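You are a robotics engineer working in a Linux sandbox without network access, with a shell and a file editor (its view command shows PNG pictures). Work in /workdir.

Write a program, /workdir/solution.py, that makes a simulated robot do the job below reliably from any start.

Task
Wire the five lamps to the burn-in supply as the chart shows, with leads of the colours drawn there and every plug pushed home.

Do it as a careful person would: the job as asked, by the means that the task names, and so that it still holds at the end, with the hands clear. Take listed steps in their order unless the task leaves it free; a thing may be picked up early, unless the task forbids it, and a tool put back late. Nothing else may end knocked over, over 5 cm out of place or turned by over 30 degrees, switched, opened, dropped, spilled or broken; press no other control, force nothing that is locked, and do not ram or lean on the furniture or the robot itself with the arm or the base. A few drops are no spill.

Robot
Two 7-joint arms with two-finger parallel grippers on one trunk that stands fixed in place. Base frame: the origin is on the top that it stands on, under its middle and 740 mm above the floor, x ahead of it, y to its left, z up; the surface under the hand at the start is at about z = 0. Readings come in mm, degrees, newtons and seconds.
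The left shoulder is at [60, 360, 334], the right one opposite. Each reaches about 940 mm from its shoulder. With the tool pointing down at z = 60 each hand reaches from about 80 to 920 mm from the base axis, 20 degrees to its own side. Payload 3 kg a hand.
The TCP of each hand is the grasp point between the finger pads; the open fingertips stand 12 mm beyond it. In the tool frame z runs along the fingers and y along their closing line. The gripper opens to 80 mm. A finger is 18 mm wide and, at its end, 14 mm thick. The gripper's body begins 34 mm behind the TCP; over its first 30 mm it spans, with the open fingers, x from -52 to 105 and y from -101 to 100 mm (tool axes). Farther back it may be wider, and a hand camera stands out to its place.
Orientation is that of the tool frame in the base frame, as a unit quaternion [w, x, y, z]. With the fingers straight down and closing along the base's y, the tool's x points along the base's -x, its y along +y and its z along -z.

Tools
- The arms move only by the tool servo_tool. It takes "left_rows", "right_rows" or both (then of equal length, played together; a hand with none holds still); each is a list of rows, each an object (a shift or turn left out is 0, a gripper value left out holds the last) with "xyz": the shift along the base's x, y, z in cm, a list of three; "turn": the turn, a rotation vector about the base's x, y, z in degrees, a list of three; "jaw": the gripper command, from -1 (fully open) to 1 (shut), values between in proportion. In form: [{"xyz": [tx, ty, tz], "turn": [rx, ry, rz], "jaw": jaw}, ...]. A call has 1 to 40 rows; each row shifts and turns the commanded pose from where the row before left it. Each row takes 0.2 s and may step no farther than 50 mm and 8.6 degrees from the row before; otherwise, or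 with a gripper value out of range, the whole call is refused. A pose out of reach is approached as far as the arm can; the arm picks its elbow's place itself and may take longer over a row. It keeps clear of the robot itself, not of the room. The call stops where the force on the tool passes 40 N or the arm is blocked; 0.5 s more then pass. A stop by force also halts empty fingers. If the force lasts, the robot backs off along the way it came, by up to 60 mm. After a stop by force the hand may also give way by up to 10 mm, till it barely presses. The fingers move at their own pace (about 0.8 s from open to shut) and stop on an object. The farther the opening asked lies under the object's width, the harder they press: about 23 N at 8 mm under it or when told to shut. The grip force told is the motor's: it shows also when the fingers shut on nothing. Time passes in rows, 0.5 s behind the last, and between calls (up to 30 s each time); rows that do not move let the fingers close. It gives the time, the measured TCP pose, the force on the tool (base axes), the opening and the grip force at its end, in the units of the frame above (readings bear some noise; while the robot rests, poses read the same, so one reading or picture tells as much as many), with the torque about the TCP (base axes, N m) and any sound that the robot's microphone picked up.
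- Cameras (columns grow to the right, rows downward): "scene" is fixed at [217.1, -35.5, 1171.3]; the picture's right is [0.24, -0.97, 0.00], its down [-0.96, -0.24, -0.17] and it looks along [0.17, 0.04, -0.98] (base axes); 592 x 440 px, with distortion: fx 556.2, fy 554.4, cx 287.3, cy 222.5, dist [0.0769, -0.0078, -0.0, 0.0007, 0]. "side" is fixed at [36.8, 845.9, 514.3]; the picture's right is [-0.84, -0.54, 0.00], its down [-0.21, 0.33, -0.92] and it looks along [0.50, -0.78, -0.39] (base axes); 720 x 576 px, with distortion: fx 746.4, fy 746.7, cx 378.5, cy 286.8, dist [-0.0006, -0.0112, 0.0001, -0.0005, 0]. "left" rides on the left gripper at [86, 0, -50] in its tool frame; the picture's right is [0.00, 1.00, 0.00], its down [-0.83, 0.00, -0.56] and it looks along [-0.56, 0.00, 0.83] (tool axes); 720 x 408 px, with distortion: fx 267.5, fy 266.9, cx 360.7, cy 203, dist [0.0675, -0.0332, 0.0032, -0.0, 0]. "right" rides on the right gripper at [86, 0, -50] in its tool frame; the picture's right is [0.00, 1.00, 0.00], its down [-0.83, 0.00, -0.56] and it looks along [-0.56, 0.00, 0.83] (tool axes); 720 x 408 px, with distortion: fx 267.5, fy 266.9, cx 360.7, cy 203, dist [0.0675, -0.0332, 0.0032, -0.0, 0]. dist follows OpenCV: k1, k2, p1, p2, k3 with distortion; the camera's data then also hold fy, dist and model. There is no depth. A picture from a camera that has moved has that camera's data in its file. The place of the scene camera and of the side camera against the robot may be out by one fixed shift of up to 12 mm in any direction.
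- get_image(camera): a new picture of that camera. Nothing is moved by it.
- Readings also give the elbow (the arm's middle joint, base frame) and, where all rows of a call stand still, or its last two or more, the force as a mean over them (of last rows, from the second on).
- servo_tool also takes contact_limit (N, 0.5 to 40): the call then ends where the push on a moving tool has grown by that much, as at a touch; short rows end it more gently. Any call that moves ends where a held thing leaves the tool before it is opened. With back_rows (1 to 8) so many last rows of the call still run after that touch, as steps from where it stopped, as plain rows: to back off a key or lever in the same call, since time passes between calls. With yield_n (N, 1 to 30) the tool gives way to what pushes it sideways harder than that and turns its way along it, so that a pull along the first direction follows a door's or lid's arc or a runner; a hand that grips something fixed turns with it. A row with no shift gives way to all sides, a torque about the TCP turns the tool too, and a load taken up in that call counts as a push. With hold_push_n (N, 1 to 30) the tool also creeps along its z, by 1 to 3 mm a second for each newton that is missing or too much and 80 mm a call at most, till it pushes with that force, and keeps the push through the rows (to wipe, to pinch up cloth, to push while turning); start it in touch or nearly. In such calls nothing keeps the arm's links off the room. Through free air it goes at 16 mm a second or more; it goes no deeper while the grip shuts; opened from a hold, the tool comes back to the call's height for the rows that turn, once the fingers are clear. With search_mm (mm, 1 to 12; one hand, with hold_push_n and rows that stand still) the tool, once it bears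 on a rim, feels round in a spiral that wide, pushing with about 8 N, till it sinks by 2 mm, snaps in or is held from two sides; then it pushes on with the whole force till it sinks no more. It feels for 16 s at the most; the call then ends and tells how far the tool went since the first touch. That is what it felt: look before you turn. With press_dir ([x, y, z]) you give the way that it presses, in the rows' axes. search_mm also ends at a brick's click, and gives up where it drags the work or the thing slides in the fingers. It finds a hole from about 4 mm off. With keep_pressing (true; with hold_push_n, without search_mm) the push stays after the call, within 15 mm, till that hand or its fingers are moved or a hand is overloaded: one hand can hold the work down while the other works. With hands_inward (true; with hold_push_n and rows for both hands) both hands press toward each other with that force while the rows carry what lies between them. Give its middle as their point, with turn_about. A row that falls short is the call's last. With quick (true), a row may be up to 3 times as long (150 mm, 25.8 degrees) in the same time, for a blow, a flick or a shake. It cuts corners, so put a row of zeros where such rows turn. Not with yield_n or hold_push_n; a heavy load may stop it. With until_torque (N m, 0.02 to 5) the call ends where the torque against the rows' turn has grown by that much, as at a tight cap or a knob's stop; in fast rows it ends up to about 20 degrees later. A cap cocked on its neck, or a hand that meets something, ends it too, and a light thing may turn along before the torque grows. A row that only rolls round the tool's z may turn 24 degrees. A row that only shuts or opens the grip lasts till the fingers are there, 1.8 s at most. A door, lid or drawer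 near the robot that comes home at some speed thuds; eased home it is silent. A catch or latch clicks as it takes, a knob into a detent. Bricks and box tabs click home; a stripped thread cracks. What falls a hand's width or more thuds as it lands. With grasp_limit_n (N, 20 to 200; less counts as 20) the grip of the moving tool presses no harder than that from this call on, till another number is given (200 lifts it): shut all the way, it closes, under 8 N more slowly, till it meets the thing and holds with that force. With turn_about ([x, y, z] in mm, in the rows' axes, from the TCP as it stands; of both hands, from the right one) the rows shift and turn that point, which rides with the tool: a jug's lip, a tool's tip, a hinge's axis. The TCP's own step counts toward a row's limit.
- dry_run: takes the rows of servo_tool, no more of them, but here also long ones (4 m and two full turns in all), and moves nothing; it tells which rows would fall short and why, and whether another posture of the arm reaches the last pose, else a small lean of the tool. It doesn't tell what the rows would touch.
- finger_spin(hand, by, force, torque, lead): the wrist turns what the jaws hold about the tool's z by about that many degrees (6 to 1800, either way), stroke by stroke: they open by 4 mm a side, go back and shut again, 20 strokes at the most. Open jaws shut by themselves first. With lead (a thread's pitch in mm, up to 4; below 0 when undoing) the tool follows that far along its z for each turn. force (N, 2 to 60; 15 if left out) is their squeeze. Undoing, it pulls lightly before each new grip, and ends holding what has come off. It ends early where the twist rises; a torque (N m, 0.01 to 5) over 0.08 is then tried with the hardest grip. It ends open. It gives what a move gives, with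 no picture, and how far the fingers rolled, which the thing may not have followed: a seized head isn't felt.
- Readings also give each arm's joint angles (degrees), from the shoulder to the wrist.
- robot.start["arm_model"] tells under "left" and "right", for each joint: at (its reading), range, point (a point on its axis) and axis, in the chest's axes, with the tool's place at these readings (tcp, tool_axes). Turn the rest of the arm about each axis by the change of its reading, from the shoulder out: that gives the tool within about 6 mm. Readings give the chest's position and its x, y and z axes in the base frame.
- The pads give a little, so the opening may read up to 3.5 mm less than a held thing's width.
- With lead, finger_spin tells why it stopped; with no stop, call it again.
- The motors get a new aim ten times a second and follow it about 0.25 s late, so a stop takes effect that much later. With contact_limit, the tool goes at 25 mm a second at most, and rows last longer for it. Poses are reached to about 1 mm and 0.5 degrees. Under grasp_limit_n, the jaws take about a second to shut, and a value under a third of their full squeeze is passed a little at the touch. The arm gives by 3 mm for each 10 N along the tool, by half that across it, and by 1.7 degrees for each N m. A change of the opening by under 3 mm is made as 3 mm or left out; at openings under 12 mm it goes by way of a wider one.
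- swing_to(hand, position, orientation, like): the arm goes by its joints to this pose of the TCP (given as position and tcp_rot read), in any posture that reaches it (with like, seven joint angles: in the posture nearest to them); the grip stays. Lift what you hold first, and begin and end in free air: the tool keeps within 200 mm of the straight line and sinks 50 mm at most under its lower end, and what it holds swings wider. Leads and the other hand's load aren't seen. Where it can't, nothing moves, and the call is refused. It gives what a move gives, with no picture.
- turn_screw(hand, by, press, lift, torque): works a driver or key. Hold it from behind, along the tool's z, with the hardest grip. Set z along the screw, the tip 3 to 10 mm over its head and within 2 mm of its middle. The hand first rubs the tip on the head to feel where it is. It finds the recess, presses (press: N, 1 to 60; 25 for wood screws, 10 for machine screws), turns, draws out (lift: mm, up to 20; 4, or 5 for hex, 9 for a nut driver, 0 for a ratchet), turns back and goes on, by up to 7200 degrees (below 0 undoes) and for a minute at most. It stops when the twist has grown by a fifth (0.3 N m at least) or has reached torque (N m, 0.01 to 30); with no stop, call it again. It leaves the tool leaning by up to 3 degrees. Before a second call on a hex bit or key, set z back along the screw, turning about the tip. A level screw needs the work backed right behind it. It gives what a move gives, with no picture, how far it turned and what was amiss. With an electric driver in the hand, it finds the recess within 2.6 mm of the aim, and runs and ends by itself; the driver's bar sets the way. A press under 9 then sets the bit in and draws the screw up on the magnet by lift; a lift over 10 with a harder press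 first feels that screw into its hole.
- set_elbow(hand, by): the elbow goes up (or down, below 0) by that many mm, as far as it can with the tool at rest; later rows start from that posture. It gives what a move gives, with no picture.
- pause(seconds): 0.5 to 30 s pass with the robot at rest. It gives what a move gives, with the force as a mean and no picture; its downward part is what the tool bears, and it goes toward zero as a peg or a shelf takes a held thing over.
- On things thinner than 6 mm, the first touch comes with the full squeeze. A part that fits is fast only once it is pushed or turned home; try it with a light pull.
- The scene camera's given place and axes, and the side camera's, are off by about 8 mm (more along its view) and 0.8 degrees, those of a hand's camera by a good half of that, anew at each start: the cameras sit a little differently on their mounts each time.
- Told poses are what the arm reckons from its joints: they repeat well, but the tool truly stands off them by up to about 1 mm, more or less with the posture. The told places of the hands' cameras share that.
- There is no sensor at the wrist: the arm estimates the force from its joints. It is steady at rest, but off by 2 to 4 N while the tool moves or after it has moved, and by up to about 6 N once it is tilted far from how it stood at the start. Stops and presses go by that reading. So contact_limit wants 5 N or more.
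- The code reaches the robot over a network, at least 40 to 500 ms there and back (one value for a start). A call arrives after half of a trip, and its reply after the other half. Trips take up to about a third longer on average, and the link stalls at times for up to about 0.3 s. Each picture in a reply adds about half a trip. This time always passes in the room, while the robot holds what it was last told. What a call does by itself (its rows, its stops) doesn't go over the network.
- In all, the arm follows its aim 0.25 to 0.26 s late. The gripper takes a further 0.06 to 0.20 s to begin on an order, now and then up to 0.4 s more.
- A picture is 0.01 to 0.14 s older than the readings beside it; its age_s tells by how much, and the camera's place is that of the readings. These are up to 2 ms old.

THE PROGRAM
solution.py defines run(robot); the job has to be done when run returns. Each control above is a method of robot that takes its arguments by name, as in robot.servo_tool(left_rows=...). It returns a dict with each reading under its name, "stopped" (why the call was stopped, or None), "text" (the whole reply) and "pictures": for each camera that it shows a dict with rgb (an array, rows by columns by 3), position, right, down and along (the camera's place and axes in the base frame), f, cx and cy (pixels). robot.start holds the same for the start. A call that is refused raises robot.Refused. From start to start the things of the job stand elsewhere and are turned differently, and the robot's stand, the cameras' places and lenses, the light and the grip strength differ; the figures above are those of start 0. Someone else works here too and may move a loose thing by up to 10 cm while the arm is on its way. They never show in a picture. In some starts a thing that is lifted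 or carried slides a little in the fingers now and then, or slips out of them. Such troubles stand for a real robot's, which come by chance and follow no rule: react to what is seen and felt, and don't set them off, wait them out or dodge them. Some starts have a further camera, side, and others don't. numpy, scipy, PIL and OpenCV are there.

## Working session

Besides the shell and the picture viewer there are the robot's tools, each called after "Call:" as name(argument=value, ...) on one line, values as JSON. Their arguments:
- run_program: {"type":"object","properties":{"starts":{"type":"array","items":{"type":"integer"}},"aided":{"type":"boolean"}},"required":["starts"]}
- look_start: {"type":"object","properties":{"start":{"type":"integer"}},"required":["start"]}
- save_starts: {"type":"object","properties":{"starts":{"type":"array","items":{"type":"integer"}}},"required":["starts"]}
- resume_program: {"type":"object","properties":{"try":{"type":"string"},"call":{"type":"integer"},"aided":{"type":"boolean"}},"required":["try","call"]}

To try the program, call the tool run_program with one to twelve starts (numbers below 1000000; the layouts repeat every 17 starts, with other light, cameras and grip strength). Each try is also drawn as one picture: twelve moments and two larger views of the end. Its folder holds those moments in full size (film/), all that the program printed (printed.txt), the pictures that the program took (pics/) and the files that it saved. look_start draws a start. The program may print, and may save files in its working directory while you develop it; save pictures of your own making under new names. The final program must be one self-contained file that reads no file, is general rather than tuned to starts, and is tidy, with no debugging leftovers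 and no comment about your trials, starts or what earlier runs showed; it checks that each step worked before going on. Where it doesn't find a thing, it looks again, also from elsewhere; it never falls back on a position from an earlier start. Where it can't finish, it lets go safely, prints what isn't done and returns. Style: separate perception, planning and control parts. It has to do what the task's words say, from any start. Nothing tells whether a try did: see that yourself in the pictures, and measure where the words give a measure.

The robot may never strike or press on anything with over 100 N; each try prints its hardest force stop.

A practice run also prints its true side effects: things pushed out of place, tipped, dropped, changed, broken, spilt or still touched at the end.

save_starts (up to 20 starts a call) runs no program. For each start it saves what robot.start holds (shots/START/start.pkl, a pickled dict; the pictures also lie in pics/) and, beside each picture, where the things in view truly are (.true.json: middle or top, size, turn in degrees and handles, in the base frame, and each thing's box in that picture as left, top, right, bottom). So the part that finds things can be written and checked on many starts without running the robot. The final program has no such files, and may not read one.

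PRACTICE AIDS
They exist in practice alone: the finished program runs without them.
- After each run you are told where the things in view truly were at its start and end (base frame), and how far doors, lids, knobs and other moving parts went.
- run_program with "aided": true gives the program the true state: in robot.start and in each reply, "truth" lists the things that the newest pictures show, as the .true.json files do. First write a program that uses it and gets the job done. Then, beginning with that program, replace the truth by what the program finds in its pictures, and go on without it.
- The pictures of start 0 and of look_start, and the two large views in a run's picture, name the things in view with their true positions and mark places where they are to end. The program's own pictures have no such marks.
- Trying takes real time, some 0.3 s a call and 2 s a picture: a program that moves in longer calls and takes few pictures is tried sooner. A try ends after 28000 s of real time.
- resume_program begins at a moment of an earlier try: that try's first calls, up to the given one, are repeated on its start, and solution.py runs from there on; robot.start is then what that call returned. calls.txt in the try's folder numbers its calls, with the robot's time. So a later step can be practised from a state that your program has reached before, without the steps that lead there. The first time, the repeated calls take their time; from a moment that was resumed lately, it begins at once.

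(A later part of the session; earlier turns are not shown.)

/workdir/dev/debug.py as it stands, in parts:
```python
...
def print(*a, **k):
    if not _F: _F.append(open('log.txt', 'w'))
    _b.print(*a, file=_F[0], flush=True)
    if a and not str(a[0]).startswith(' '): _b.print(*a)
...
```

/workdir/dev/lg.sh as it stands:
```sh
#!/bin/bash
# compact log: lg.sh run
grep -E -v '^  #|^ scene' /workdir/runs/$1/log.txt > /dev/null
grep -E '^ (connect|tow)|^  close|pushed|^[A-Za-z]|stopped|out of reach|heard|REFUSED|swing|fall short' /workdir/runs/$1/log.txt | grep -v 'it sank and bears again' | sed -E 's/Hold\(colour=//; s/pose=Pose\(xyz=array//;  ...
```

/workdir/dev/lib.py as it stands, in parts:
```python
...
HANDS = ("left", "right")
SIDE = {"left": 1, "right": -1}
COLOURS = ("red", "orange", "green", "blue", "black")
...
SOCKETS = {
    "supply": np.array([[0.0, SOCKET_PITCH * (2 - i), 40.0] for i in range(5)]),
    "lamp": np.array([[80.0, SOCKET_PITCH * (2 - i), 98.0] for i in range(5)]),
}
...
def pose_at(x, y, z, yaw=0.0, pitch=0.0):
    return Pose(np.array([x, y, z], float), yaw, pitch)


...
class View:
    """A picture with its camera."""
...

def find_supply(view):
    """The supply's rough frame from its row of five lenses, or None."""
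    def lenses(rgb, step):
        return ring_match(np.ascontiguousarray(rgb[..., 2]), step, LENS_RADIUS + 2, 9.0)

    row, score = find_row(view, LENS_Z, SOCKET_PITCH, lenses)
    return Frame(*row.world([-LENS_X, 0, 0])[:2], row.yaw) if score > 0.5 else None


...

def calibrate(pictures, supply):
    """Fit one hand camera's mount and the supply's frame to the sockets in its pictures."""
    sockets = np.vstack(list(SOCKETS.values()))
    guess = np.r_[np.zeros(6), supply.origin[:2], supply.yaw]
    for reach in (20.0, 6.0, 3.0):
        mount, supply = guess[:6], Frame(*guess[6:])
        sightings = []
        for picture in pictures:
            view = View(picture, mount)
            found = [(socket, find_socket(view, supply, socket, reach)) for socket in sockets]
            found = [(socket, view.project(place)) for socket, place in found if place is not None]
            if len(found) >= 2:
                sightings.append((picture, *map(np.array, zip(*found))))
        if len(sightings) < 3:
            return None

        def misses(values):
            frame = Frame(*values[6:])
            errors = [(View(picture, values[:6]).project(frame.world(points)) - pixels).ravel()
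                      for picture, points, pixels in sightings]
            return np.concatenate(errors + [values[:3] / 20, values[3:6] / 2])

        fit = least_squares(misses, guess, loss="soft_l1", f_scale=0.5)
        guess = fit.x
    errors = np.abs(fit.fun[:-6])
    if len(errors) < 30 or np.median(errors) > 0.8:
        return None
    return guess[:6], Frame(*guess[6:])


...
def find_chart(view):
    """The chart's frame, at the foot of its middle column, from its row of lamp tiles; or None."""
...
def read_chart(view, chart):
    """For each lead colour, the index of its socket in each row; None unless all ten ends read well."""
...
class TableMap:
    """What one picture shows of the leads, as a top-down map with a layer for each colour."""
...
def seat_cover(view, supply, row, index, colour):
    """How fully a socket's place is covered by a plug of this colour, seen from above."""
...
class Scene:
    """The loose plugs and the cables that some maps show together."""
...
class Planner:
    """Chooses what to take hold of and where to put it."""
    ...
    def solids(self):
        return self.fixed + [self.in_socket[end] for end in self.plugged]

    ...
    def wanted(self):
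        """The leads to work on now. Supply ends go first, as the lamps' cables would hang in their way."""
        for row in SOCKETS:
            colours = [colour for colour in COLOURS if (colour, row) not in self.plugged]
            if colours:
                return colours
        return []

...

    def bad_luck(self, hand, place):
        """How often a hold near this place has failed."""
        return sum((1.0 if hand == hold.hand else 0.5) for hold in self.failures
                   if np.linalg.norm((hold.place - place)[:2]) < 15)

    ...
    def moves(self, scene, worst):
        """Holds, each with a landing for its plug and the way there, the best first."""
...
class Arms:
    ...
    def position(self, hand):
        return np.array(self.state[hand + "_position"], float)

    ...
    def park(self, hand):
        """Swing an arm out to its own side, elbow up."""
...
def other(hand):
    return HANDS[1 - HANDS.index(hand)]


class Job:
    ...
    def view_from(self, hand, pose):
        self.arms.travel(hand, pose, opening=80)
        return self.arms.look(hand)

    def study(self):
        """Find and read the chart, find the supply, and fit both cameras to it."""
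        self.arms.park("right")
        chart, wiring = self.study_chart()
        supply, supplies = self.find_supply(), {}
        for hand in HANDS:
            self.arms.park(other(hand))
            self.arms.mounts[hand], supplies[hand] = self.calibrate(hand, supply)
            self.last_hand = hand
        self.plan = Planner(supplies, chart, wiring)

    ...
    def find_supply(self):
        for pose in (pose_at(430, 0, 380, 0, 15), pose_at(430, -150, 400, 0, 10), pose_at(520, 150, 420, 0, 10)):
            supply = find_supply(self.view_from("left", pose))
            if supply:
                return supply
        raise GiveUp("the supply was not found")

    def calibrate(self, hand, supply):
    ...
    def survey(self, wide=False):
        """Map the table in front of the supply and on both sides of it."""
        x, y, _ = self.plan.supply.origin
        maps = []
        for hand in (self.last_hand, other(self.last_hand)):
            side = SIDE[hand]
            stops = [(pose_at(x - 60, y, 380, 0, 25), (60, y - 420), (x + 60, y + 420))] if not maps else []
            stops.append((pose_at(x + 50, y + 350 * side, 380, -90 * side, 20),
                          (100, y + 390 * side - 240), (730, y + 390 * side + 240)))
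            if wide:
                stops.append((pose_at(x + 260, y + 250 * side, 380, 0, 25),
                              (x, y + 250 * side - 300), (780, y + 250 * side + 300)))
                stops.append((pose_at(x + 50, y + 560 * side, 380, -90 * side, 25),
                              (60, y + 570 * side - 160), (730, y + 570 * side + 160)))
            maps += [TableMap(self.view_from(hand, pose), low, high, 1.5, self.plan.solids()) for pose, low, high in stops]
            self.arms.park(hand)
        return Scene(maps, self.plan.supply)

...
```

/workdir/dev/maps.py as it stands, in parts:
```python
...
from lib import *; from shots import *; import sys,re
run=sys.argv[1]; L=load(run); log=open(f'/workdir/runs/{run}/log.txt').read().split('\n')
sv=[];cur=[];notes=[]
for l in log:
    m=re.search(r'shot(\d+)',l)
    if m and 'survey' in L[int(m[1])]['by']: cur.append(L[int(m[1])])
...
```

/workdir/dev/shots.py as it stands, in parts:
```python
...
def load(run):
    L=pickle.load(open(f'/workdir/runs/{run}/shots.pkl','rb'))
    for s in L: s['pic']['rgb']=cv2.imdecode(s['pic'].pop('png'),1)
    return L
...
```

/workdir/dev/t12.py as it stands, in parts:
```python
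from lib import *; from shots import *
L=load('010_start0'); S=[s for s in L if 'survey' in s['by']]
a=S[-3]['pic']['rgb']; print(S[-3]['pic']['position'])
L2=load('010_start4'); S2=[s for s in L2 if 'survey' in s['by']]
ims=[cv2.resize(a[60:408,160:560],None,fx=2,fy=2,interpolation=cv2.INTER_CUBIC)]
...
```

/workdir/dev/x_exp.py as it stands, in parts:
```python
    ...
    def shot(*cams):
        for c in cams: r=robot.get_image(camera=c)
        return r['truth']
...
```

```bash
cd /workdir; python3 - <<'E'
exec(open('dev/ed.py').read()) if False else None
open('dev/ed.py','w').write('''
def sub(f,a,b,n=1):
    f='/workdir/src/'+f; s=open(f).read(); assert s.count(a)>=1,(f,a); open(f,'w').write(s.replace(a,b) if n==0 else s.replace(a,b,n))
def cut(f,a,b,new):
    f='/workdir/src/'+f; s=open(f).read(); i=s.index(a); j=s.index(b,i) if b else len(s); open(f,'w').write(s[:i]+new+s[j:])
''')
exec(open('dev/ed.py').read())
cut('40_job.py',"        x, y, _ = self.plan.supply.origin","        return Scene(maps",'''        maps = []
        for hand in (self.last_hand, other(self.last_hand)):
            maps += [TableMap(self.view_from(hand, pose), low, high, 1.5, self.plan.solids())
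                     for pose, low, high in self.plan.lookouts(hand, not maps, wide)]
            self.arms.park(hand)
''')
sub('20_plan.py',"    def bad_luck(",'''    def lookouts(self, hand, front, wide):
        """Poses from which a hand surveys its side of the table, each with the corners of the patch that it maps."""
        (x, y, _), side = self.supply.origin, SIDE[hand]
        stops = [(pose_at(x - 60, y, 380, 0, 25), (60, y - 420), (x + 60, y + 420))] if front else []
        stops.append((pose_at(x + 50, y + 350 * side, 380, -90 * side, 20),
                      (100, y + 390 * side - 240), (730, y + 390 * side + 240)))
        if wide:
            stops.append((pose_at(x + 260, y + 250 * side, 380, 0, 25), (x, y + 250 * side - 300), (780, y + 250 * side + 300)))
            stops.append((pose_at(x + 50, y + 560 * side, 380, -90 * side, 25),
                          (60, y + 570 * side - 160), (730, y + 570 * side + 160)))
        return stops

    def bad_luck(''')
E
dev/build.sh dev/debug.py; cat > dev/replay.py <<'E'
from lib import *; from shots import *; import re
np.set_printoptions(precision=1, suppress=True, legacy="1.25")
def replay(run):
    """-> plan, mounts, L, scenes: list of (shots, plugged)"""
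    L=load(run); log=open(f'/workdir/runs/{run}/log.txt').read().split('\n')
    v=View([s for s in L if 'study_chart' in s['by']][-1]['pic']); chart=find_chart(v); wiring=read_chart(v,chart)
    sup=find_supply(View([s for s in L if 'find_supply' in s['by']][-1]['pic'])); mounts={};sups={}
    for h in HANDS: mounts[h],sups[h]=calibrate([s['pic'] for s in L if 'calibrate' in s['by'] and s['cam']==h],sup)
    plan=Planner(sups,chart,wiring); sv=[];cur=[];pl=[]
    for l in log:
        m=re.search(r'shot(\d+)',l)
        if m and 'survey' in L[int(m[1])]['by']: cur.append(L[int(m[1])])
        if l.startswith(' scene'): sv.append((cur,list(pl))); cur=[]
        if l.startswith('   pushed ') and l.endswith(('snap',' 1')):
            c=l.split()[1]; pl.append((c,'lamp' if (c,'supply') in pl else 'supply'))
    def scene(k):
        shots,plan.plugged=sv[k][0],list(sv[k][1]); maps=[]
        for s in shots:
            h=s['cam']; p=np.array(s['state'][h+'_position'])
            _,lo,hi=min(plan.lookouts(h,True,True),key=lambda t:np.linalg.norm(t[0].xyz-p))
            maps.append(TableMap(View(s['pic'],mounts[h]),lo,hi,1.5,plan.solids()))
        return Scene(maps,plan.supply)
    return plan,mounts,L,scene,len(sv)
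def fmt(h): return f"{h.colour} {h.hand} {h.pose.xyz} yaw {h.pose.yaw:.0f} p {h.pose.pitch} op {h.opening} cost {h.cost:.1f} ahead {h.ahead:.0f}"
E
cat > dev/t13.py <<'E'
from replay import *; import time
for run,ks in (('010_start2',(4,5)),('010_start4',(3,4,6)),('010_start0',(4,10,12))):
    plan,m,L,scene,n=replay(run)
    for k in ks:
        sc=scene(k); t=time.time(); print(run,k,plan.wanted())
        for h,l,w in islice(plan.moves(sc,5),3): print('  ',fmt(h),'->',l.xyz,round(l.yaw),'goal yaw',round(w[-1].yaw))
        print('  ',round(time.time()-t,1))
s=[s for s in L if 'survey' in s['by']][-3]; v=View(s['pic'],m[s['cam']])
for row in SOCKETS:
    for i in range(5): print(row,i,[round(seat_cover(v,plan.supplies[s['cam']],row,i,c),2) for c in COLOURS])
E
cd dev; python3 t13.py
```

```text
010_start2 4 ['red']
   red left [397.9 263.9  13. ] yaw -66 p 0.0 op 28.0 cost 2.3 ahead 127 -> [400. 250.   7.] -90 goal yaw -90
   red left [397.9 263.9  13. ] yaw -66 p 0.0 op 28.0 cost 2.3 ahead 127 -> [400. 350.   7.] -60 goal yaw -60
   red left [436.6 225.8  10.5] yaw -57 p -15.0 op 28.0 cost 2.2 ahead 61 -> [400. 350.   7.] -60 goal yaw -60
   2.0
010_start2 5 ['red']
   red left [351.1 345.1  13. ] yaw -82 p 0.0 op 28.0 cost 3.0 ahead 103 -> [400. 350.   7.] -90 goal yaw -90
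   red left [351.1 345.1  13. ] yaw -82 p 0.0 op 28.0 cost 3.0 ahead 103 -> [400. 400.   7.] -90 goal yaw -90
   red left [352.6 335.5  13. ] yaw -83 p 0.0 op 28.0 cost 3.1 ahead 91 -> [400. 350.   7.] -90 goal yaw -90
   1.7
010_start4 3 ['red', 'green']
   green right [ 481.2 -358.9   13. ] yaw 63 p 0.0 op 28.0 cost 1.5 ahead 49 -> [ 500. -400.    7.] 60 goal yaw 60
   green right [ 481.2 -358.9   13. ] yaw 63 p 0.0 op 28.0 cost 1.5 ahead 49 -> [ 550. -400.    7.] 60 goal yaw 60
   green right [ 471.9 -377.5   13. ] yaw 63 p 0.0 op 28.0 cost 2.0 ahead 67 -> [ 500. -400.    7.] 60 goal yaw 60
   3.9
010_start4 4 ['red', 'green']
   red left [251.2  41.7  13. ] yaw -166 p 0.0 op 28.0 cost 1.9 ahead -85 -> [450. 350.   7.] 60 goal yaw -120
   red right [251.2  41.7  13. ] yaw 14 p 0.0 op 28.0 cost 1.9 ahead 85 -> [450. 350.   7.] 60 goal yaw 60
   red right [251.2  41.7  13. ] yaw 194 p 0.0 op 28.0 cost 1.9 ahead -85 -> [450. 350.   7.] 60 goal yaw 240
   3.6
010_start4 6 ['green']
   green right [ 442.1 -517.4   13. ] yaw 70 p 0.0 op 28.0 cost 2.2 ahead 121 -> [ 450. -500.    7.] 60 goal yaw 60
   green right [ 442.1 -517.4   13. ] yaw 70 p 0.0 op 28.0 cost 2.2 ahead 121 -> [ 450. -550.    7.] 60 goal yaw 60
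   green right [ 439.7 -524.1   13. ] yaw 69 p 0.0 op 28.0 cost 2.3 ahead 127 -> [ 450. -500.    7.] 60 goal yaw 60
   1.9
010_start0 4 ['red']
   red right [282.  141.1  13. ] yaw 8 p 0.0 op 28.0 cost 1.6 ahead 61 -> [350. 300.   7.] 90 goal yaw 90
   red right [282.  141.1  13. ] yaw 8 p 0.0 op 28.0 cost 1.6 ahead 61 -> [450. 350.   7.] 60 goal yaw 60
   red right [282.  141.1  13. ] yaw 188 p 0.0 op 28.0 cost 1.6 ahead -61 -> [450. 350.   7.] 60 goal yaw 240
   2.0
010_start0 10 ['blue', 'black']
   black right [238.4 160.2  13. ] yaw 108 p 0.0 op 28.0 cost 1.6 ahead 61 -> [231.4 185.4   7. ] 95 goal yaw 95
   black right [243.  143.7  13. ] yaw 106 p 0.0 op 28.0 cost 1.7 ahead 73 -> [231.4 185.4   7. ] 95 goal yaw 95
   black right [244.7 136.9  13. ] yaw 104 p 0.0 op 28.0 cost 1.9 ahead 85 -> [231.4 185.4   7. ] 95 goal yaw 95
   0.7
010_start0 12 ['blue']
   blue left [ 157.8 -135.9   13. ] yaw -102 p 0.0 op 28.0 cost 2.4 ahead 67 -> [ 186.8 -169.2    7. ] -111 goal yaw -111
   blue left [ 155.3 -147.1   13. ] yaw -105 p 0.0 op 28.0 cost 2.6 ahead 55 -> [ 186.8 -169.2    7. ] -111 goal yaw -111
   blue left [ 153.2 -154.3   13. ] yaw -108 p 0.0 op 28.0 cost 2.7 ahead 49 -> [ 186.8 -169.2    7. ] -111 goal yaw -111
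   0.3
supply 0 [1.0, 0.0, 0.0, 0.0, 0.0]
supply 1 [0.0, 0.0, 0.0, 1.0, 0.0]
supply 2 [0.0, 0.0, 1.0, 0.0, 0.0]
supply 3 [0.0, 0.0, 0.0, 0.0, 0.92]
supply 4 [0.0, 0.85, 0.14, 0.0, 0.0]
lamp 0 [0.0, 0.0, 0.0, 0.01, 0.06]
lamp 1 [0.58, 0.0, 0.0, 0.0, 0.0]
lamp 2 [0.0, 0.0, 0.0, 0.0, 0.21]
lamp 3 [0.0, 0.63, 0.0, 0.0, 0.0]
lamp 4 [0.0, 0.0, 0.63, 0.0, 0.0]
```

Call:
run_program(starts=[2,4,1,9], aided=true)

```text
start 2: the program ran to its end; ended at 660 s after 286 calls; force stops 0; side effects: none; picture: runs/011_start2/film.png
truly, at the start (base frame, mm): red lead middle [364.0, 205.0, 4.0]; red plug middle [478.0, 152.0, 7.0], turned -126.0 degrees; red plug middle [441.0, 120.0, 7.0], turned -120.0 degrees; blue lead middle [335.0, 246.0, 3.0]; blue plug middle [456.0, 246.0, 7.0], turned -103.0 degrees; blue plug middle [446.0, 203.0, 7.0], turned -102.0 degrees; green lead middle [287.0, -396.0, 3.0]; green plug middle [390.0, -333.0, 7.0], turned -69.0 degrees; green plug middle [405.0, -375.0, 7.0], turned -69.0 degrees; black lead middle [361.0, 330.0, 3.0]; black plug middle [470.0, 379.0, 7.0], turned -76.0 degrees; black plug middle [482.0, 337.0, 7.0], turned -76.0 degrees; orange lead middle [458.0, -387.0, 5.0]; orange plug middle [567.0, -431.0, 7.0], turned -123.0 degrees; orange plug middle [542.0, -467.0, 7.0], turned -124.0 degrees; wiring chart middle [650.0, 360.0, 133.0], turned -85.0 degrees
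truly, at the end (base frame, mm): red lead middle [323.0, 36.0, 41.0]; red plug middle [366.0, 30.0, 40.0], turned 90.0 degrees; red plug middle [446.0, -35.0, 98.0], turned -104.0 degrees; blue lead middle [335.0, 43.0, 32.0]; blue plug middle [366.0, -35.0, 40.0], turned -90.0 degrees; blue plug middle [446.0, 30.0, 98.0], turned 90.0 degrees; green lead middle [311.0, -189.0, 56.0]; green plug middle [446.0, -230.0, 98.0], turned -90.0 degrees; green plug middle [366.0, -100.0, 40.0], turned -90.0 degrees; black lead middle [305.0, -126.0, 38.0]; black plug middle [366.0, -165.0, 40.0], turned -90.0 degrees; black plug middle [446.0, -100.0, 98.0], turned -90.0 degrees; orange lead middle [318.0, -230.0, 43.0]; orange plug middle [366.0, -230.0, 40.0], turned -90.0 degrees; orange plug middle [446.0, -165.0, 98.0], turned -90.0 degrees
inspect 0 [1.0, 0.99, 0.99, 1.0, 1.0, 1.0, 1.0, 0.61, 1.0, 1.0]
done in 11
real time 374 cpu 20

start 4: the program ran to its end; ended at 854 s after 327 calls; force stops 0; side effects: none; picture: runs/011_start4/film.png
truly, at the start (base frame, mm): red lead middle [217.0, 60.0, 3.0]; red plug middle [327.0, 107.0, 7.0], turned -77.0 degrees; red plug middle [337.0, 64.0, 7.0], turned -77.0 degrees; blue lead middle [410.0, 280.0, 3.0]; blue plug middle [524.0, 318.0, 7.0], turned -82.0 degrees; blue plug middle [530.0, 274.0, 7.0], turned -82.0 degrees; green lead middle [373.0, -334.0, 4.0]; green plug middle [472.0, -268.0, 7.0], turned -60.0 degrees; green plug middle [489.0, -303.0, 7.0], turned -68.0 degrees; black lead middle [398.0, 497.0, 3.0]; black plug middle [510.0, 452.0, 7.0], turned -123.0 degrees; black plug middle [486.0, 415.0, 7.0], turned -123.0 degrees; orange lead middle [318.0, -392.0, 4.0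]; orange plug middle [440.0, -396.0, 7.0], turned -99.0 degrees; orange plug middle [427.0, -443.0, 7.0], turned -105.0 degrees; wiring chart middle [701.0, 306.0, 133.0], turned -86.0 degrees
truly, at the end (base frame, mm): red lead middle [367.0, 105.0, 51.0]; red plug middle [366.0, 80.0, 40.0], turned -90.0 degrees; red plug middle [446.0, 15.0, 98.0], turned 90.0 degrees; blue lead middle [312.0, 82.0, 38.0]; blue plug middle [446.0, 80.0, 98.0], turned -12.0 degrees; blue plug middle [366.0, 15.0, 40.0], turned -90.0 degrees; green lead middle [329.0, -167.0, 47.0]; green plug middle [446.0, -180.0, 98.0], turned -90.0 degrees; green plug middle [366.0, -50.0, 40.0], turned 91.0 degrees; black lead middle [323.0, -43.0, 45.0]; black plug middle [366.0, -115.0, 40.0], turned -90.0 degrees; black plug middle [446.0, -50.0, 98.0], turned -90.0 degrees; orange lead middle [347.0, -190.0, 50.0]; orange plug middle [446.0, -115.0, 98.0], turned 90.0 degrees; orange plug middle [365.0, -180.0, 39.0], turned -90.0 degrees
inspect 0 [1.0, 1.0, 1.0, 1.0, 1.0, 1.0, 1.0, 1.0, 0.61, 1.0]
done in 13
real time 449 cpu 29

start 1: the program ran to its end; ended at 598 s after 256 calls; force stops 0; side effects: none; picture: runs/011_start1/film.png
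truly, at the start (base frame, mm): red lead middle [338.0, 140.0, 3.0]; red plug middle [441.0, 202.0, 7.0], turned -70.0 degrees; red plug middle [457.0, 160.0, 7.0], turned -70.0 degrees; blue lead middle [284.0, 329.0, 3.0]; blue plug middle [402.0, 310.0, 7.0], turned -110.0 degrees; blue plug middle [387.0, 268.0, 7.0], turned -110.0 degrees; green lead middle [449.0, -272.0, 3.0]; green plug middle [572.0, -262.0, 7.0], turned -109.0 degrees; green plug middle [558.0, -304.0, 7.0], turned -109.0 degrees; black lead middle [310.0, 426.0, 3.0]; black plug middle [430.0, 439.0, 7.0], turned -94.0 degrees; black plug middle [426.0, 395.0, 7.0], turned -94.0 degrees; orange lead middle [311.0, -394.0, 3.0]; orange plug middle [431.0, -395.0, 7.0], turned -101.0 degrees; orange plug middle [423.0, -439.0, 7.0], turned -101.0 degrees; wiring chart middle [670.0, 254.0, 133.0], turned -79.0 degrees
truly, at the end (base frame, mm): red lead middle [222.0, -30.0, 14.0]; red plug middle [365.0, 80.0, 41.0], turned -91.0 degrees; red plug middle [151.0, -210.0, 7.0], turned -157.0 degrees; blue lead middle [353.0, 1.0, 43.0]; blue plug middle [368.0, 68.0, 20.0], turned -28.0 degrees; blue plug middle [357.0, 98.0, 14.0], turned 26.0 degrees; green lead middle [449.0, -272.0, 3.0]; green plug middle [572.0, -262.0, 7.0], turned -109.0 degrees; green plug middle [558.0, -304.0, 7.0], turned -109.0 degrees; black lead middle [222.0, -23.0, 11.0]; black plug middle [366.0, -115.0, 40.0], turned -90.0 degrees; black plug middle [181.0, 159.0, 7.0], turned -167.0 degrees; orange lead middle [293.0, -270.0, 22.0]; orange plug middle [366.0, -180.0, 40.0], turned -90.0 degrees; orange plug middle [307.0, -450.0, 7.0], turned 0.0 degrees
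inspect 1 [0.0, 0.96, 1.0]
Not done: no way was found to take the remaining leads ['green', 'blue']
real time 335 cpu 37

start 9: the program ran to its end; ended at 1429 s after 603 calls; force stops 2, the hardest at 65 N; side effects: none; picture: runs/011_start9/film.png
truly, at the start (base frame, mm): red lead middle [311.0, 131.0, 3.0]; red plug middle [429.0, 106.0, 7.0], turned -112.0 degrees; red plug middle [412.0, 66.0, 7.0], turned -112.0 degrees; blue lead middle [253.0, 204.0, 3.0]; blue plug middle [369.0, 231.0, 7.0], turned -87.0 degrees; blue plug middle [372.0, 188.0, 7.0], turned -90.0 degrees; green lead middle [429.0, -466.0, 3.0]; green plug middle [525.0, -466.0, 7.0], turned -68.0 degrees; green plug middle [542.0, -506.0, 7.0], turned -68.0 degrees; black lead middle [252.0, 275.0, 3.0]; black plug middle [366.0, 313.0, 7.0], turned -82.0 degrees; black plug middle [372.0, 270.0, 7.0], turned -82.0 degrees; orange lead middle [329.0, -526.0, 3.0]; orange plug middle [444.0, -489.0, 7.0], turned -83.0 degrees; orange plug middle [449.0, -533.0, 7.0], turned -83.0 degrees; wiring chart middle [636.0, 228.0, 133.0], turned -81.0 degrees
truly, at the end (base frame, mm): red lead middle [298.0, -2.0, 46.0]; red plug middle [316.0, -20.0, 40.0], turned 90.0 degrees; red plug middle [395.0, -85.0, 97.0], turned 24.0 degrees; blue lead middle [265.0, -14.0, 37.0]; blue plug middle [395.0, -20.0, 99.0], turned -90.0 degrees; blue plug middle [316.0, -85.0, 40.0], turned 176.0 degrees; green lead middle [260.0, -214.0, 79.0]; green plug middle [315.0, -150.0, 39.0], turned -90.0 degrees; green plug middle [394.0, -279.0, 98.0], turned 88.0 degrees; black lead middle [284.0, -115.0, 31.0]; black plug middle [227.0, -28.0, 8.0], turned 38.0 degrees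; black plug middle [283.0, 7.0, 8.0], turned -179.0 degrees; orange lead middle [271.0, -197.0, 70.0]; orange plug middle [395.0, -215.0, 98.0], turned 92.0 degrees; orange plug middle [315.0, -280.0, 40.0], turned 88.0 degrees
FAILED orange supply
UNPLUG blue supply
FAILED blue supply
UNPLUG black supply
Not done: no way was found to take the remaining leads ['black']
real time 819 cpu 58
```

```bash
cd /workdir; sed -i "s/| grep -v 'it sank and bears again'/| grep -v 'it sank and bears again' | grep -v ' swing ' | sed -E 's\/stops so far: [0-9]+, the hardest at [0-9]+ N\/\/; s\/, pitch=0.0\/\/g; s\/, opening=28.0\/\/; s\/, ahead=0.0\/\/'/" dev/lg.sh; dev/lg.sh 011_start1; cd dev;  python3 maps.py 011_start1 0 12 4 3
```

```text
 connect 'blue', 'left', ([385. , 269.2, 14.5]), yaw=-17.6), cost=0.3) supply [401.5 348.1 7. ]
 close 'blue', 'left', ([387.9, 266.8, 14.5]), yaw=-19.7), cost=0.2)
 pushed blue left [0.6 0.7 1.7] 1
 connect 'black', 'left', ([427.5, 437.4, 14.5]), yaw=-4.2), cost=0.8) supply [198.7 191.4 7. ]
 close 'black', 'left', ([429.6, 437.5, 14.5]), yaw=-3.7), cost=0.5)
 pushed black left [-1.6 0.5 1.5] 1
 connect 'orange', 'right', ([ 427.9, -393.8, 14.5]), yaw=-10.1), cost=2.5) supply [ 401.5 -516.6 7. ]
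 close 'orange', 'right', ([ 429.3, -394.3, 14.5]), yaw=-10.6), cost=0.2)
 pushed orange right [ 2.4 -0. 0.9] 1
 tow 'green', 'right', ([ 369.3, -292.8, 10.5]), yaw=115.3, pitch=-15.0), cost=4.5, ahead=-193.0) ([ 500., -500., 7.]), yaw=-60)
 close None
 tow 'red', 'right', ([280.7, 141.9, 13. ]), yaw=20.5), cost=6.5, ahead=163.0) ([450., 350., 7.]), yaw=30)
 close 'red', 'right', ([281.1, 143.3, 13. ]), yaw=22.8), cost=4.9)
 #139 servo r t=308 p=[281.6, 143.3, 16.7] w=27.8 j=[-69, -46, 138, 120, 55, 36, 7] stopped in row 3 (right hand): the force on the tool changed by as much as was asked; the commanded pose now lies on the row's
 tow 'red', 'right', ([297.3, 149. , 13. ]), yaw=29.9), cost=6.8, ahead=145.0) ([450., 350., 7.]), yaw=30)
 close 'red', 'right', ([297.2, 149.5, 13. ]), yaw=31.7), cost=5.5)
 #175 servo r t=403 p=[324.8, 276.7, 34.7] w=5.5 j=[34, 59, 41, 89, -47, 50, 62] heard: pop
 #177 servo r t=406 p=[325.7, 277.0, 25.3] w=5.5 j=[35, 60, 40, 88, -47, 49, 62] stopped in row 5 (right hand): the force on the tool changed by as much as was asked; the commanded pose now lies on the row's li
inspect 1 [0.0, 0.9, 1.0]
 connect 'red', 'left', ([455. , 330.4, 14.5]), yaw=36.9), cost=0.5) supply [ 172.5 -216.2 7. ]
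 close 'red', 'left', ([456.3, 330.6, 14.5]), yaw=37.1), cost=0.1)
 pushed red left [0.9 1.3 1.8] 1
 tow 'blue', 'right', ([319.8, -52.2, 10.5]), yaw=-8.1, pitch=-15.0), cost=5.0, ahead=-60.0) ([ 400., -400., 7.]), yaw=150)
 close None
Not done: no way was found to take the remaining leads ['green', 'blue']
real time 335 cpu 37
```

View /workdir/v/a.png

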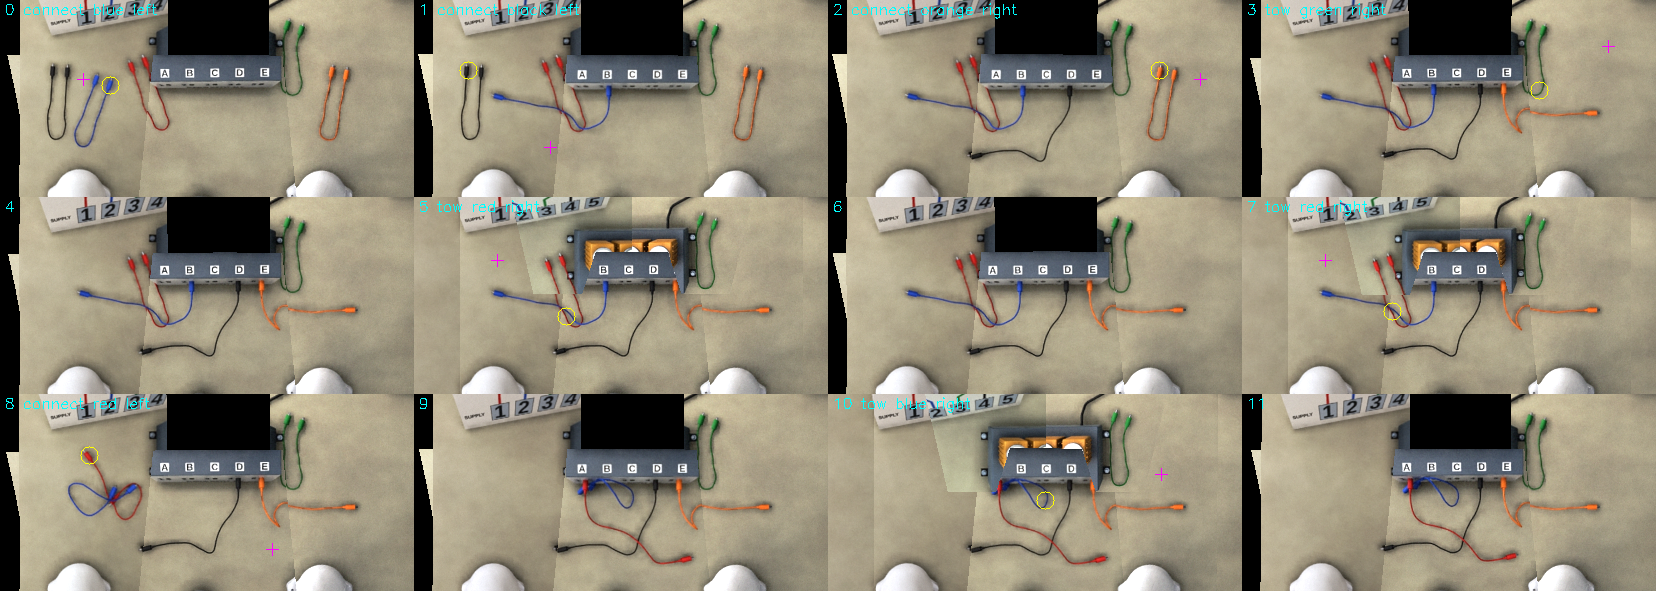

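```bash
cd /workdir; dev/lg.sh 011_start9 250 | grep -v '^ close .[a-z]'; cd dev;  python3 maps.py 011_start9 0 30 5 3.6
```

```text
 connect 'blue', 'left', ([369.3, 187.6, 14.5]), yaw=2.3), cost=0.2) supply [409.1 235.4 7. ]
 pushed blue left [ 1.2 -1. 1.1] 1
 connect 'green', 'right', ([ 523.5, -467.6, 14.5]), yaw=22.7), cost=0.3) supply [204.6 180.2 7. ]
 pushed green right [-0.5 0.5 0.9] 1
 connect 'black', 'left', ([362. , 312.2, 14.5]), yaw=7.8), cost=1.4) supply [233.3 121.5 7. ]
 pushed black left [ 0.2 -1.1 1.1] 1
 tow 'orange', 'right', ([ 441.1, -491.3, 14.5]), yaw=8.4), cost=0.5) ([450., 200., 7.]), yaw=30)
 connect 'orange', 'left', ([451. , 200.2, 14.5]), yaw=28.7), cost=0.7) supply [204. 50.2 7. ]
 pushed again
 pushed orange left [-2.9 -1.5 2.7] 0
 pushed again
 pushed orange left [-2.7 -1.6 2.4] 0
 pushed again
 pushed orange left [-2.2 -0.3 3. ] 0
FAILED orange supply
 #153 dry left hand would fall short: row 2, 3, 4 (row 2: the arm would meet the other arm; short by 46.0 mm and 0.0 degrees; another posture of the arm reaches the last pose)
 #154 dry left hand would fall short: row 2, 3 (row 2: the arm would meet the other arm; short by 46.0 mm and 0.0 degrees; another posture of the arm reaches the last pose)
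 #155 dry left hand would fall short: row 2, 3 (row 2: the arm would meet the other arm; short by 46.0 mm and 0.0 degrees; another posture of the arm reaches the last pose)
 #156 dry left hand would fall short: row 2, 3 (row 2: the arm would meet the other arm; short by 46.0 mm and 0.0 degrees; another posture of the arm reaches the last pose)
 #157 dry left hand would fall short: row 2, 3 (row 2: the arm would meet the other arm; short by 46.0 mm and 0.0 degrees; another posture of the arm reaches the last pose)
 #158 dry left hand would fall short: row 2, 3 (row 2: the arm would meet the other arm; short by 46.0 mm and 0.0 degrees; another posture of the arm reaches the last pose)
 #159 dry left hand would fall short: row 2, 3 (row 2: the arm would meet the other arm; short by 46.0 mm and 0.0 degrees; another posture of the arm reaches the last pose)
 #160 dry left hand would fall short: row 2, 3 (row 2: the arm would meet the other arm; short by 46.0 mm and 0.0 degrees; another posture of the arm reaches the last pose)
 #161 servo l t=359 p=[300.5, -279.1, 25.5] w=13.1 j=[51, 50, 20, 94, -25, 37, 83] stopped in row 2 (left hand): the force on the tool changed by as much as was asked; the commanded pose now lies on the row's line, as far along as the tool got
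 #164 servo l t=363 p=[300.4, -279.0, 264.1] w=79.7 j=[46, 28, 27, 93, -14, 60, 77] left hand out of reach, approached as far as the arm can: row 5 (row 5: the arm would meet the other arm; short by 17.0 mm and 0.0 degrees)
 #165 servo l t=364 p=[300.2, -279.1, 263.8] w=79.7 j=[46, 28, 27, 93, -14, 60, 77] left hand out of reach, approached as far as the arm can: row 1 (row 1: the arm would meet the other arm; short by 38.0 mm and 2.0 degrees)
 tow 'orange', 'right', ([202.6, 68.2, 14.5]), yaw=83.2), cost=0.5) ([450., 200., 7.]), yaw=30)
 connect 'orange', 'left', ([450.5, 196.2, 14.5]), yaw=29.0), cost=0.6) supply [204. 50.2 7. ]
 pushed orange left [ 1.5 -1. 1.2] 1
 #220 dry left hand would fall short: row 21 (row 21: joint 4 at its end (1 is at the shoulder); short by 59.0 mm and 0.0 degrees; another posture of the arm reaches the last pose)
 tow 'red', 'left', ([343.5, 143.4, 13. ]), yaw=-30.8), cost=1.8, ahead=85.0) ([350., 300., 7.]), yaw=-120)
 #228 servo l t=530 p=[473.4, 506.3, 327.9] w=2.9 j=[-23, -19, 4, 139, 1, 59, -140] heard: thud
 connect 'red', 'left', ([360. , 288.3, 14.5]), yaw=-92.3), cost=0.8) supply [352.3 316. 7. ]
 pushed red left [ 1. -1.1 -0.7] 1
 connect 'green', 'right', ([194.6, 113.4, 14.5]), yaw=40.8), cost=0.8) lamp None
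 pushed green right [ 1.3 0.4 -0.4] 1
 connect 'orange', 'right', ([208.2, 56.6, 14.5]), yaw=90.6), cost=3.5) lamp None
 tow 'red', 'right', ([297. , 214.1, 13. ]), yaw=71.2), cost=1.4, ahead=49.0) ([292.8, 221.4, 7. ]), yaw=70.8)
 connect 'red', 'right', ([310.7, 225. , 14.5]), yaw=97.1), cost=0.3) lamp None
 pushed red right [1.7 0.8 0. ] 1
 tow 'orange', 'right', ([202.4, -26. , 13. ]), yaw=86.5), cost=3.7, ahead=79.0) ([ 344.6, -594. , 7. ]), yaw=-66.6)
 tow 'orange', 'left', ([201.7, -21.6, 6.9]), yaw=-101.0, pitch=32.0), cost=3.6, ahead=-61.0) ([182.4, 22.6, 7. ]), yaw=94.9)
 #361 servo l t=838 p=[201.2, -36.0, 15.3] w=27.8 j=[-58, -43, 136, 127, 24, 55, -37] stopped in row 2 (left hand): the force on the tool changed by as much as was asked; the commanded pose now lies on the row's line, as far along as the tool got
 #362 servo l t=839 p=[201.2, -36.0, 15.3] w=27.8 j=[-58, -43, 136, 127, 24, 55, -37] stopped in row 4 (left hand): the force on the tool changed by as much as was asked; the commanded pose now lies on the row's line, as far along as the tool got
 #366 servo l t=847 p=[187.4, -38.3, 15.0] w=1.9 j=[-58, -44, 135, 126, 30, 59, -32] stopped in row 4 (left hand): the force on the tool changed by as much as was asked; the commanded pose now lies on the row's line, as far along as the tool got
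 connect 'orange', 'right', ([175.2, 62.3, 14.5]), yaw=126.7), opening=60.0, cost=1.6) lamp None
 pushed orange right [-2.1 0.1 -0.2] 1
 tow 'blue', 'right', ([293.1, 70.7, 13. ]), yaw=-34.9), cost=7.1, ahead=139.0) ([210.3, 142.3, 7. ]), yaw=89.7)
UNPLUG blue supply
 #450 servo l t=1041 p=[288.5, -84.3, 45.8] w=13.1 j=[-60, -42, 128, 131, 60, 37, 22] heard: pop
 #455 servo l t=1057 p=[451.7, 198.0, 14.7] w=13.1 j=[-106, -34, 140, 143, 65, 24, 6] stopped in row 6 (left hand): the force on the tool changed by as much as was asked; the commanded pose now lies on the row's line, as far along as the tool got
 connect 'blue', 'right', ([163.2, 63.9, 14.5]), yaw=170.4), cost=0.4) supply [217.6 196.8 7. ]
 pushed blue right [-6.4 0.8 3.4] 0
 pushed blue right [-6.6 0. 2.3] 0
 pushed again
 pushed blue right [-4.9 0.2 2.7] 0
FAILED blue supply
 connect 'blue', 'right', ([148.9, 65.7, 14.5]), yaw=163.2), cost=0.4) supply [352. 251. 7.]
 pushed blue right [0.3 0.3 1.4] 1
 connect 'blue', 'right', ([356.7, 230.3, 14.5]), yaw=64.0), cost=0.3) lamp None
 #542 servo r t=1287 p=[397.2, -19.7, 105.1] w=13.1 j=[-1, 19, 43, 140, -24, 30, 61] heard: snap
 pushed again
 pushed blue right [ 3.7 0.6 -0.4] 1
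 #544 servo r t=1290 p=[400.6, -19.9, 124.1] w=28.2 j=[-4, 16, 46, 140, -20, 32, 58] stopped in row 3 (right hand): the force on the tool passed its limit at 40 N (the readings are from after the stop); the commanded pose is now the measured one
UNPLUG black supply
 #575 servo l t=1366 p=[286.8, -214.7, 48.1] w=13.1 j=[29, 48, 41, 108, -46, 42, 96] heard: pop 
 #577 servo l t=1370 p=[287.8, -216.5, 255.6] w=0.0 j=[17, 28, 58, 108, -28, 58, 86] stopped in row 12 (left hand): the force on the tool passed its limit at 65 N (the readings are from after the stop); the commanded pose is now the measured one
Not done: no way was found to take the remaining leads ['black']
real time 819 cpu 58
```

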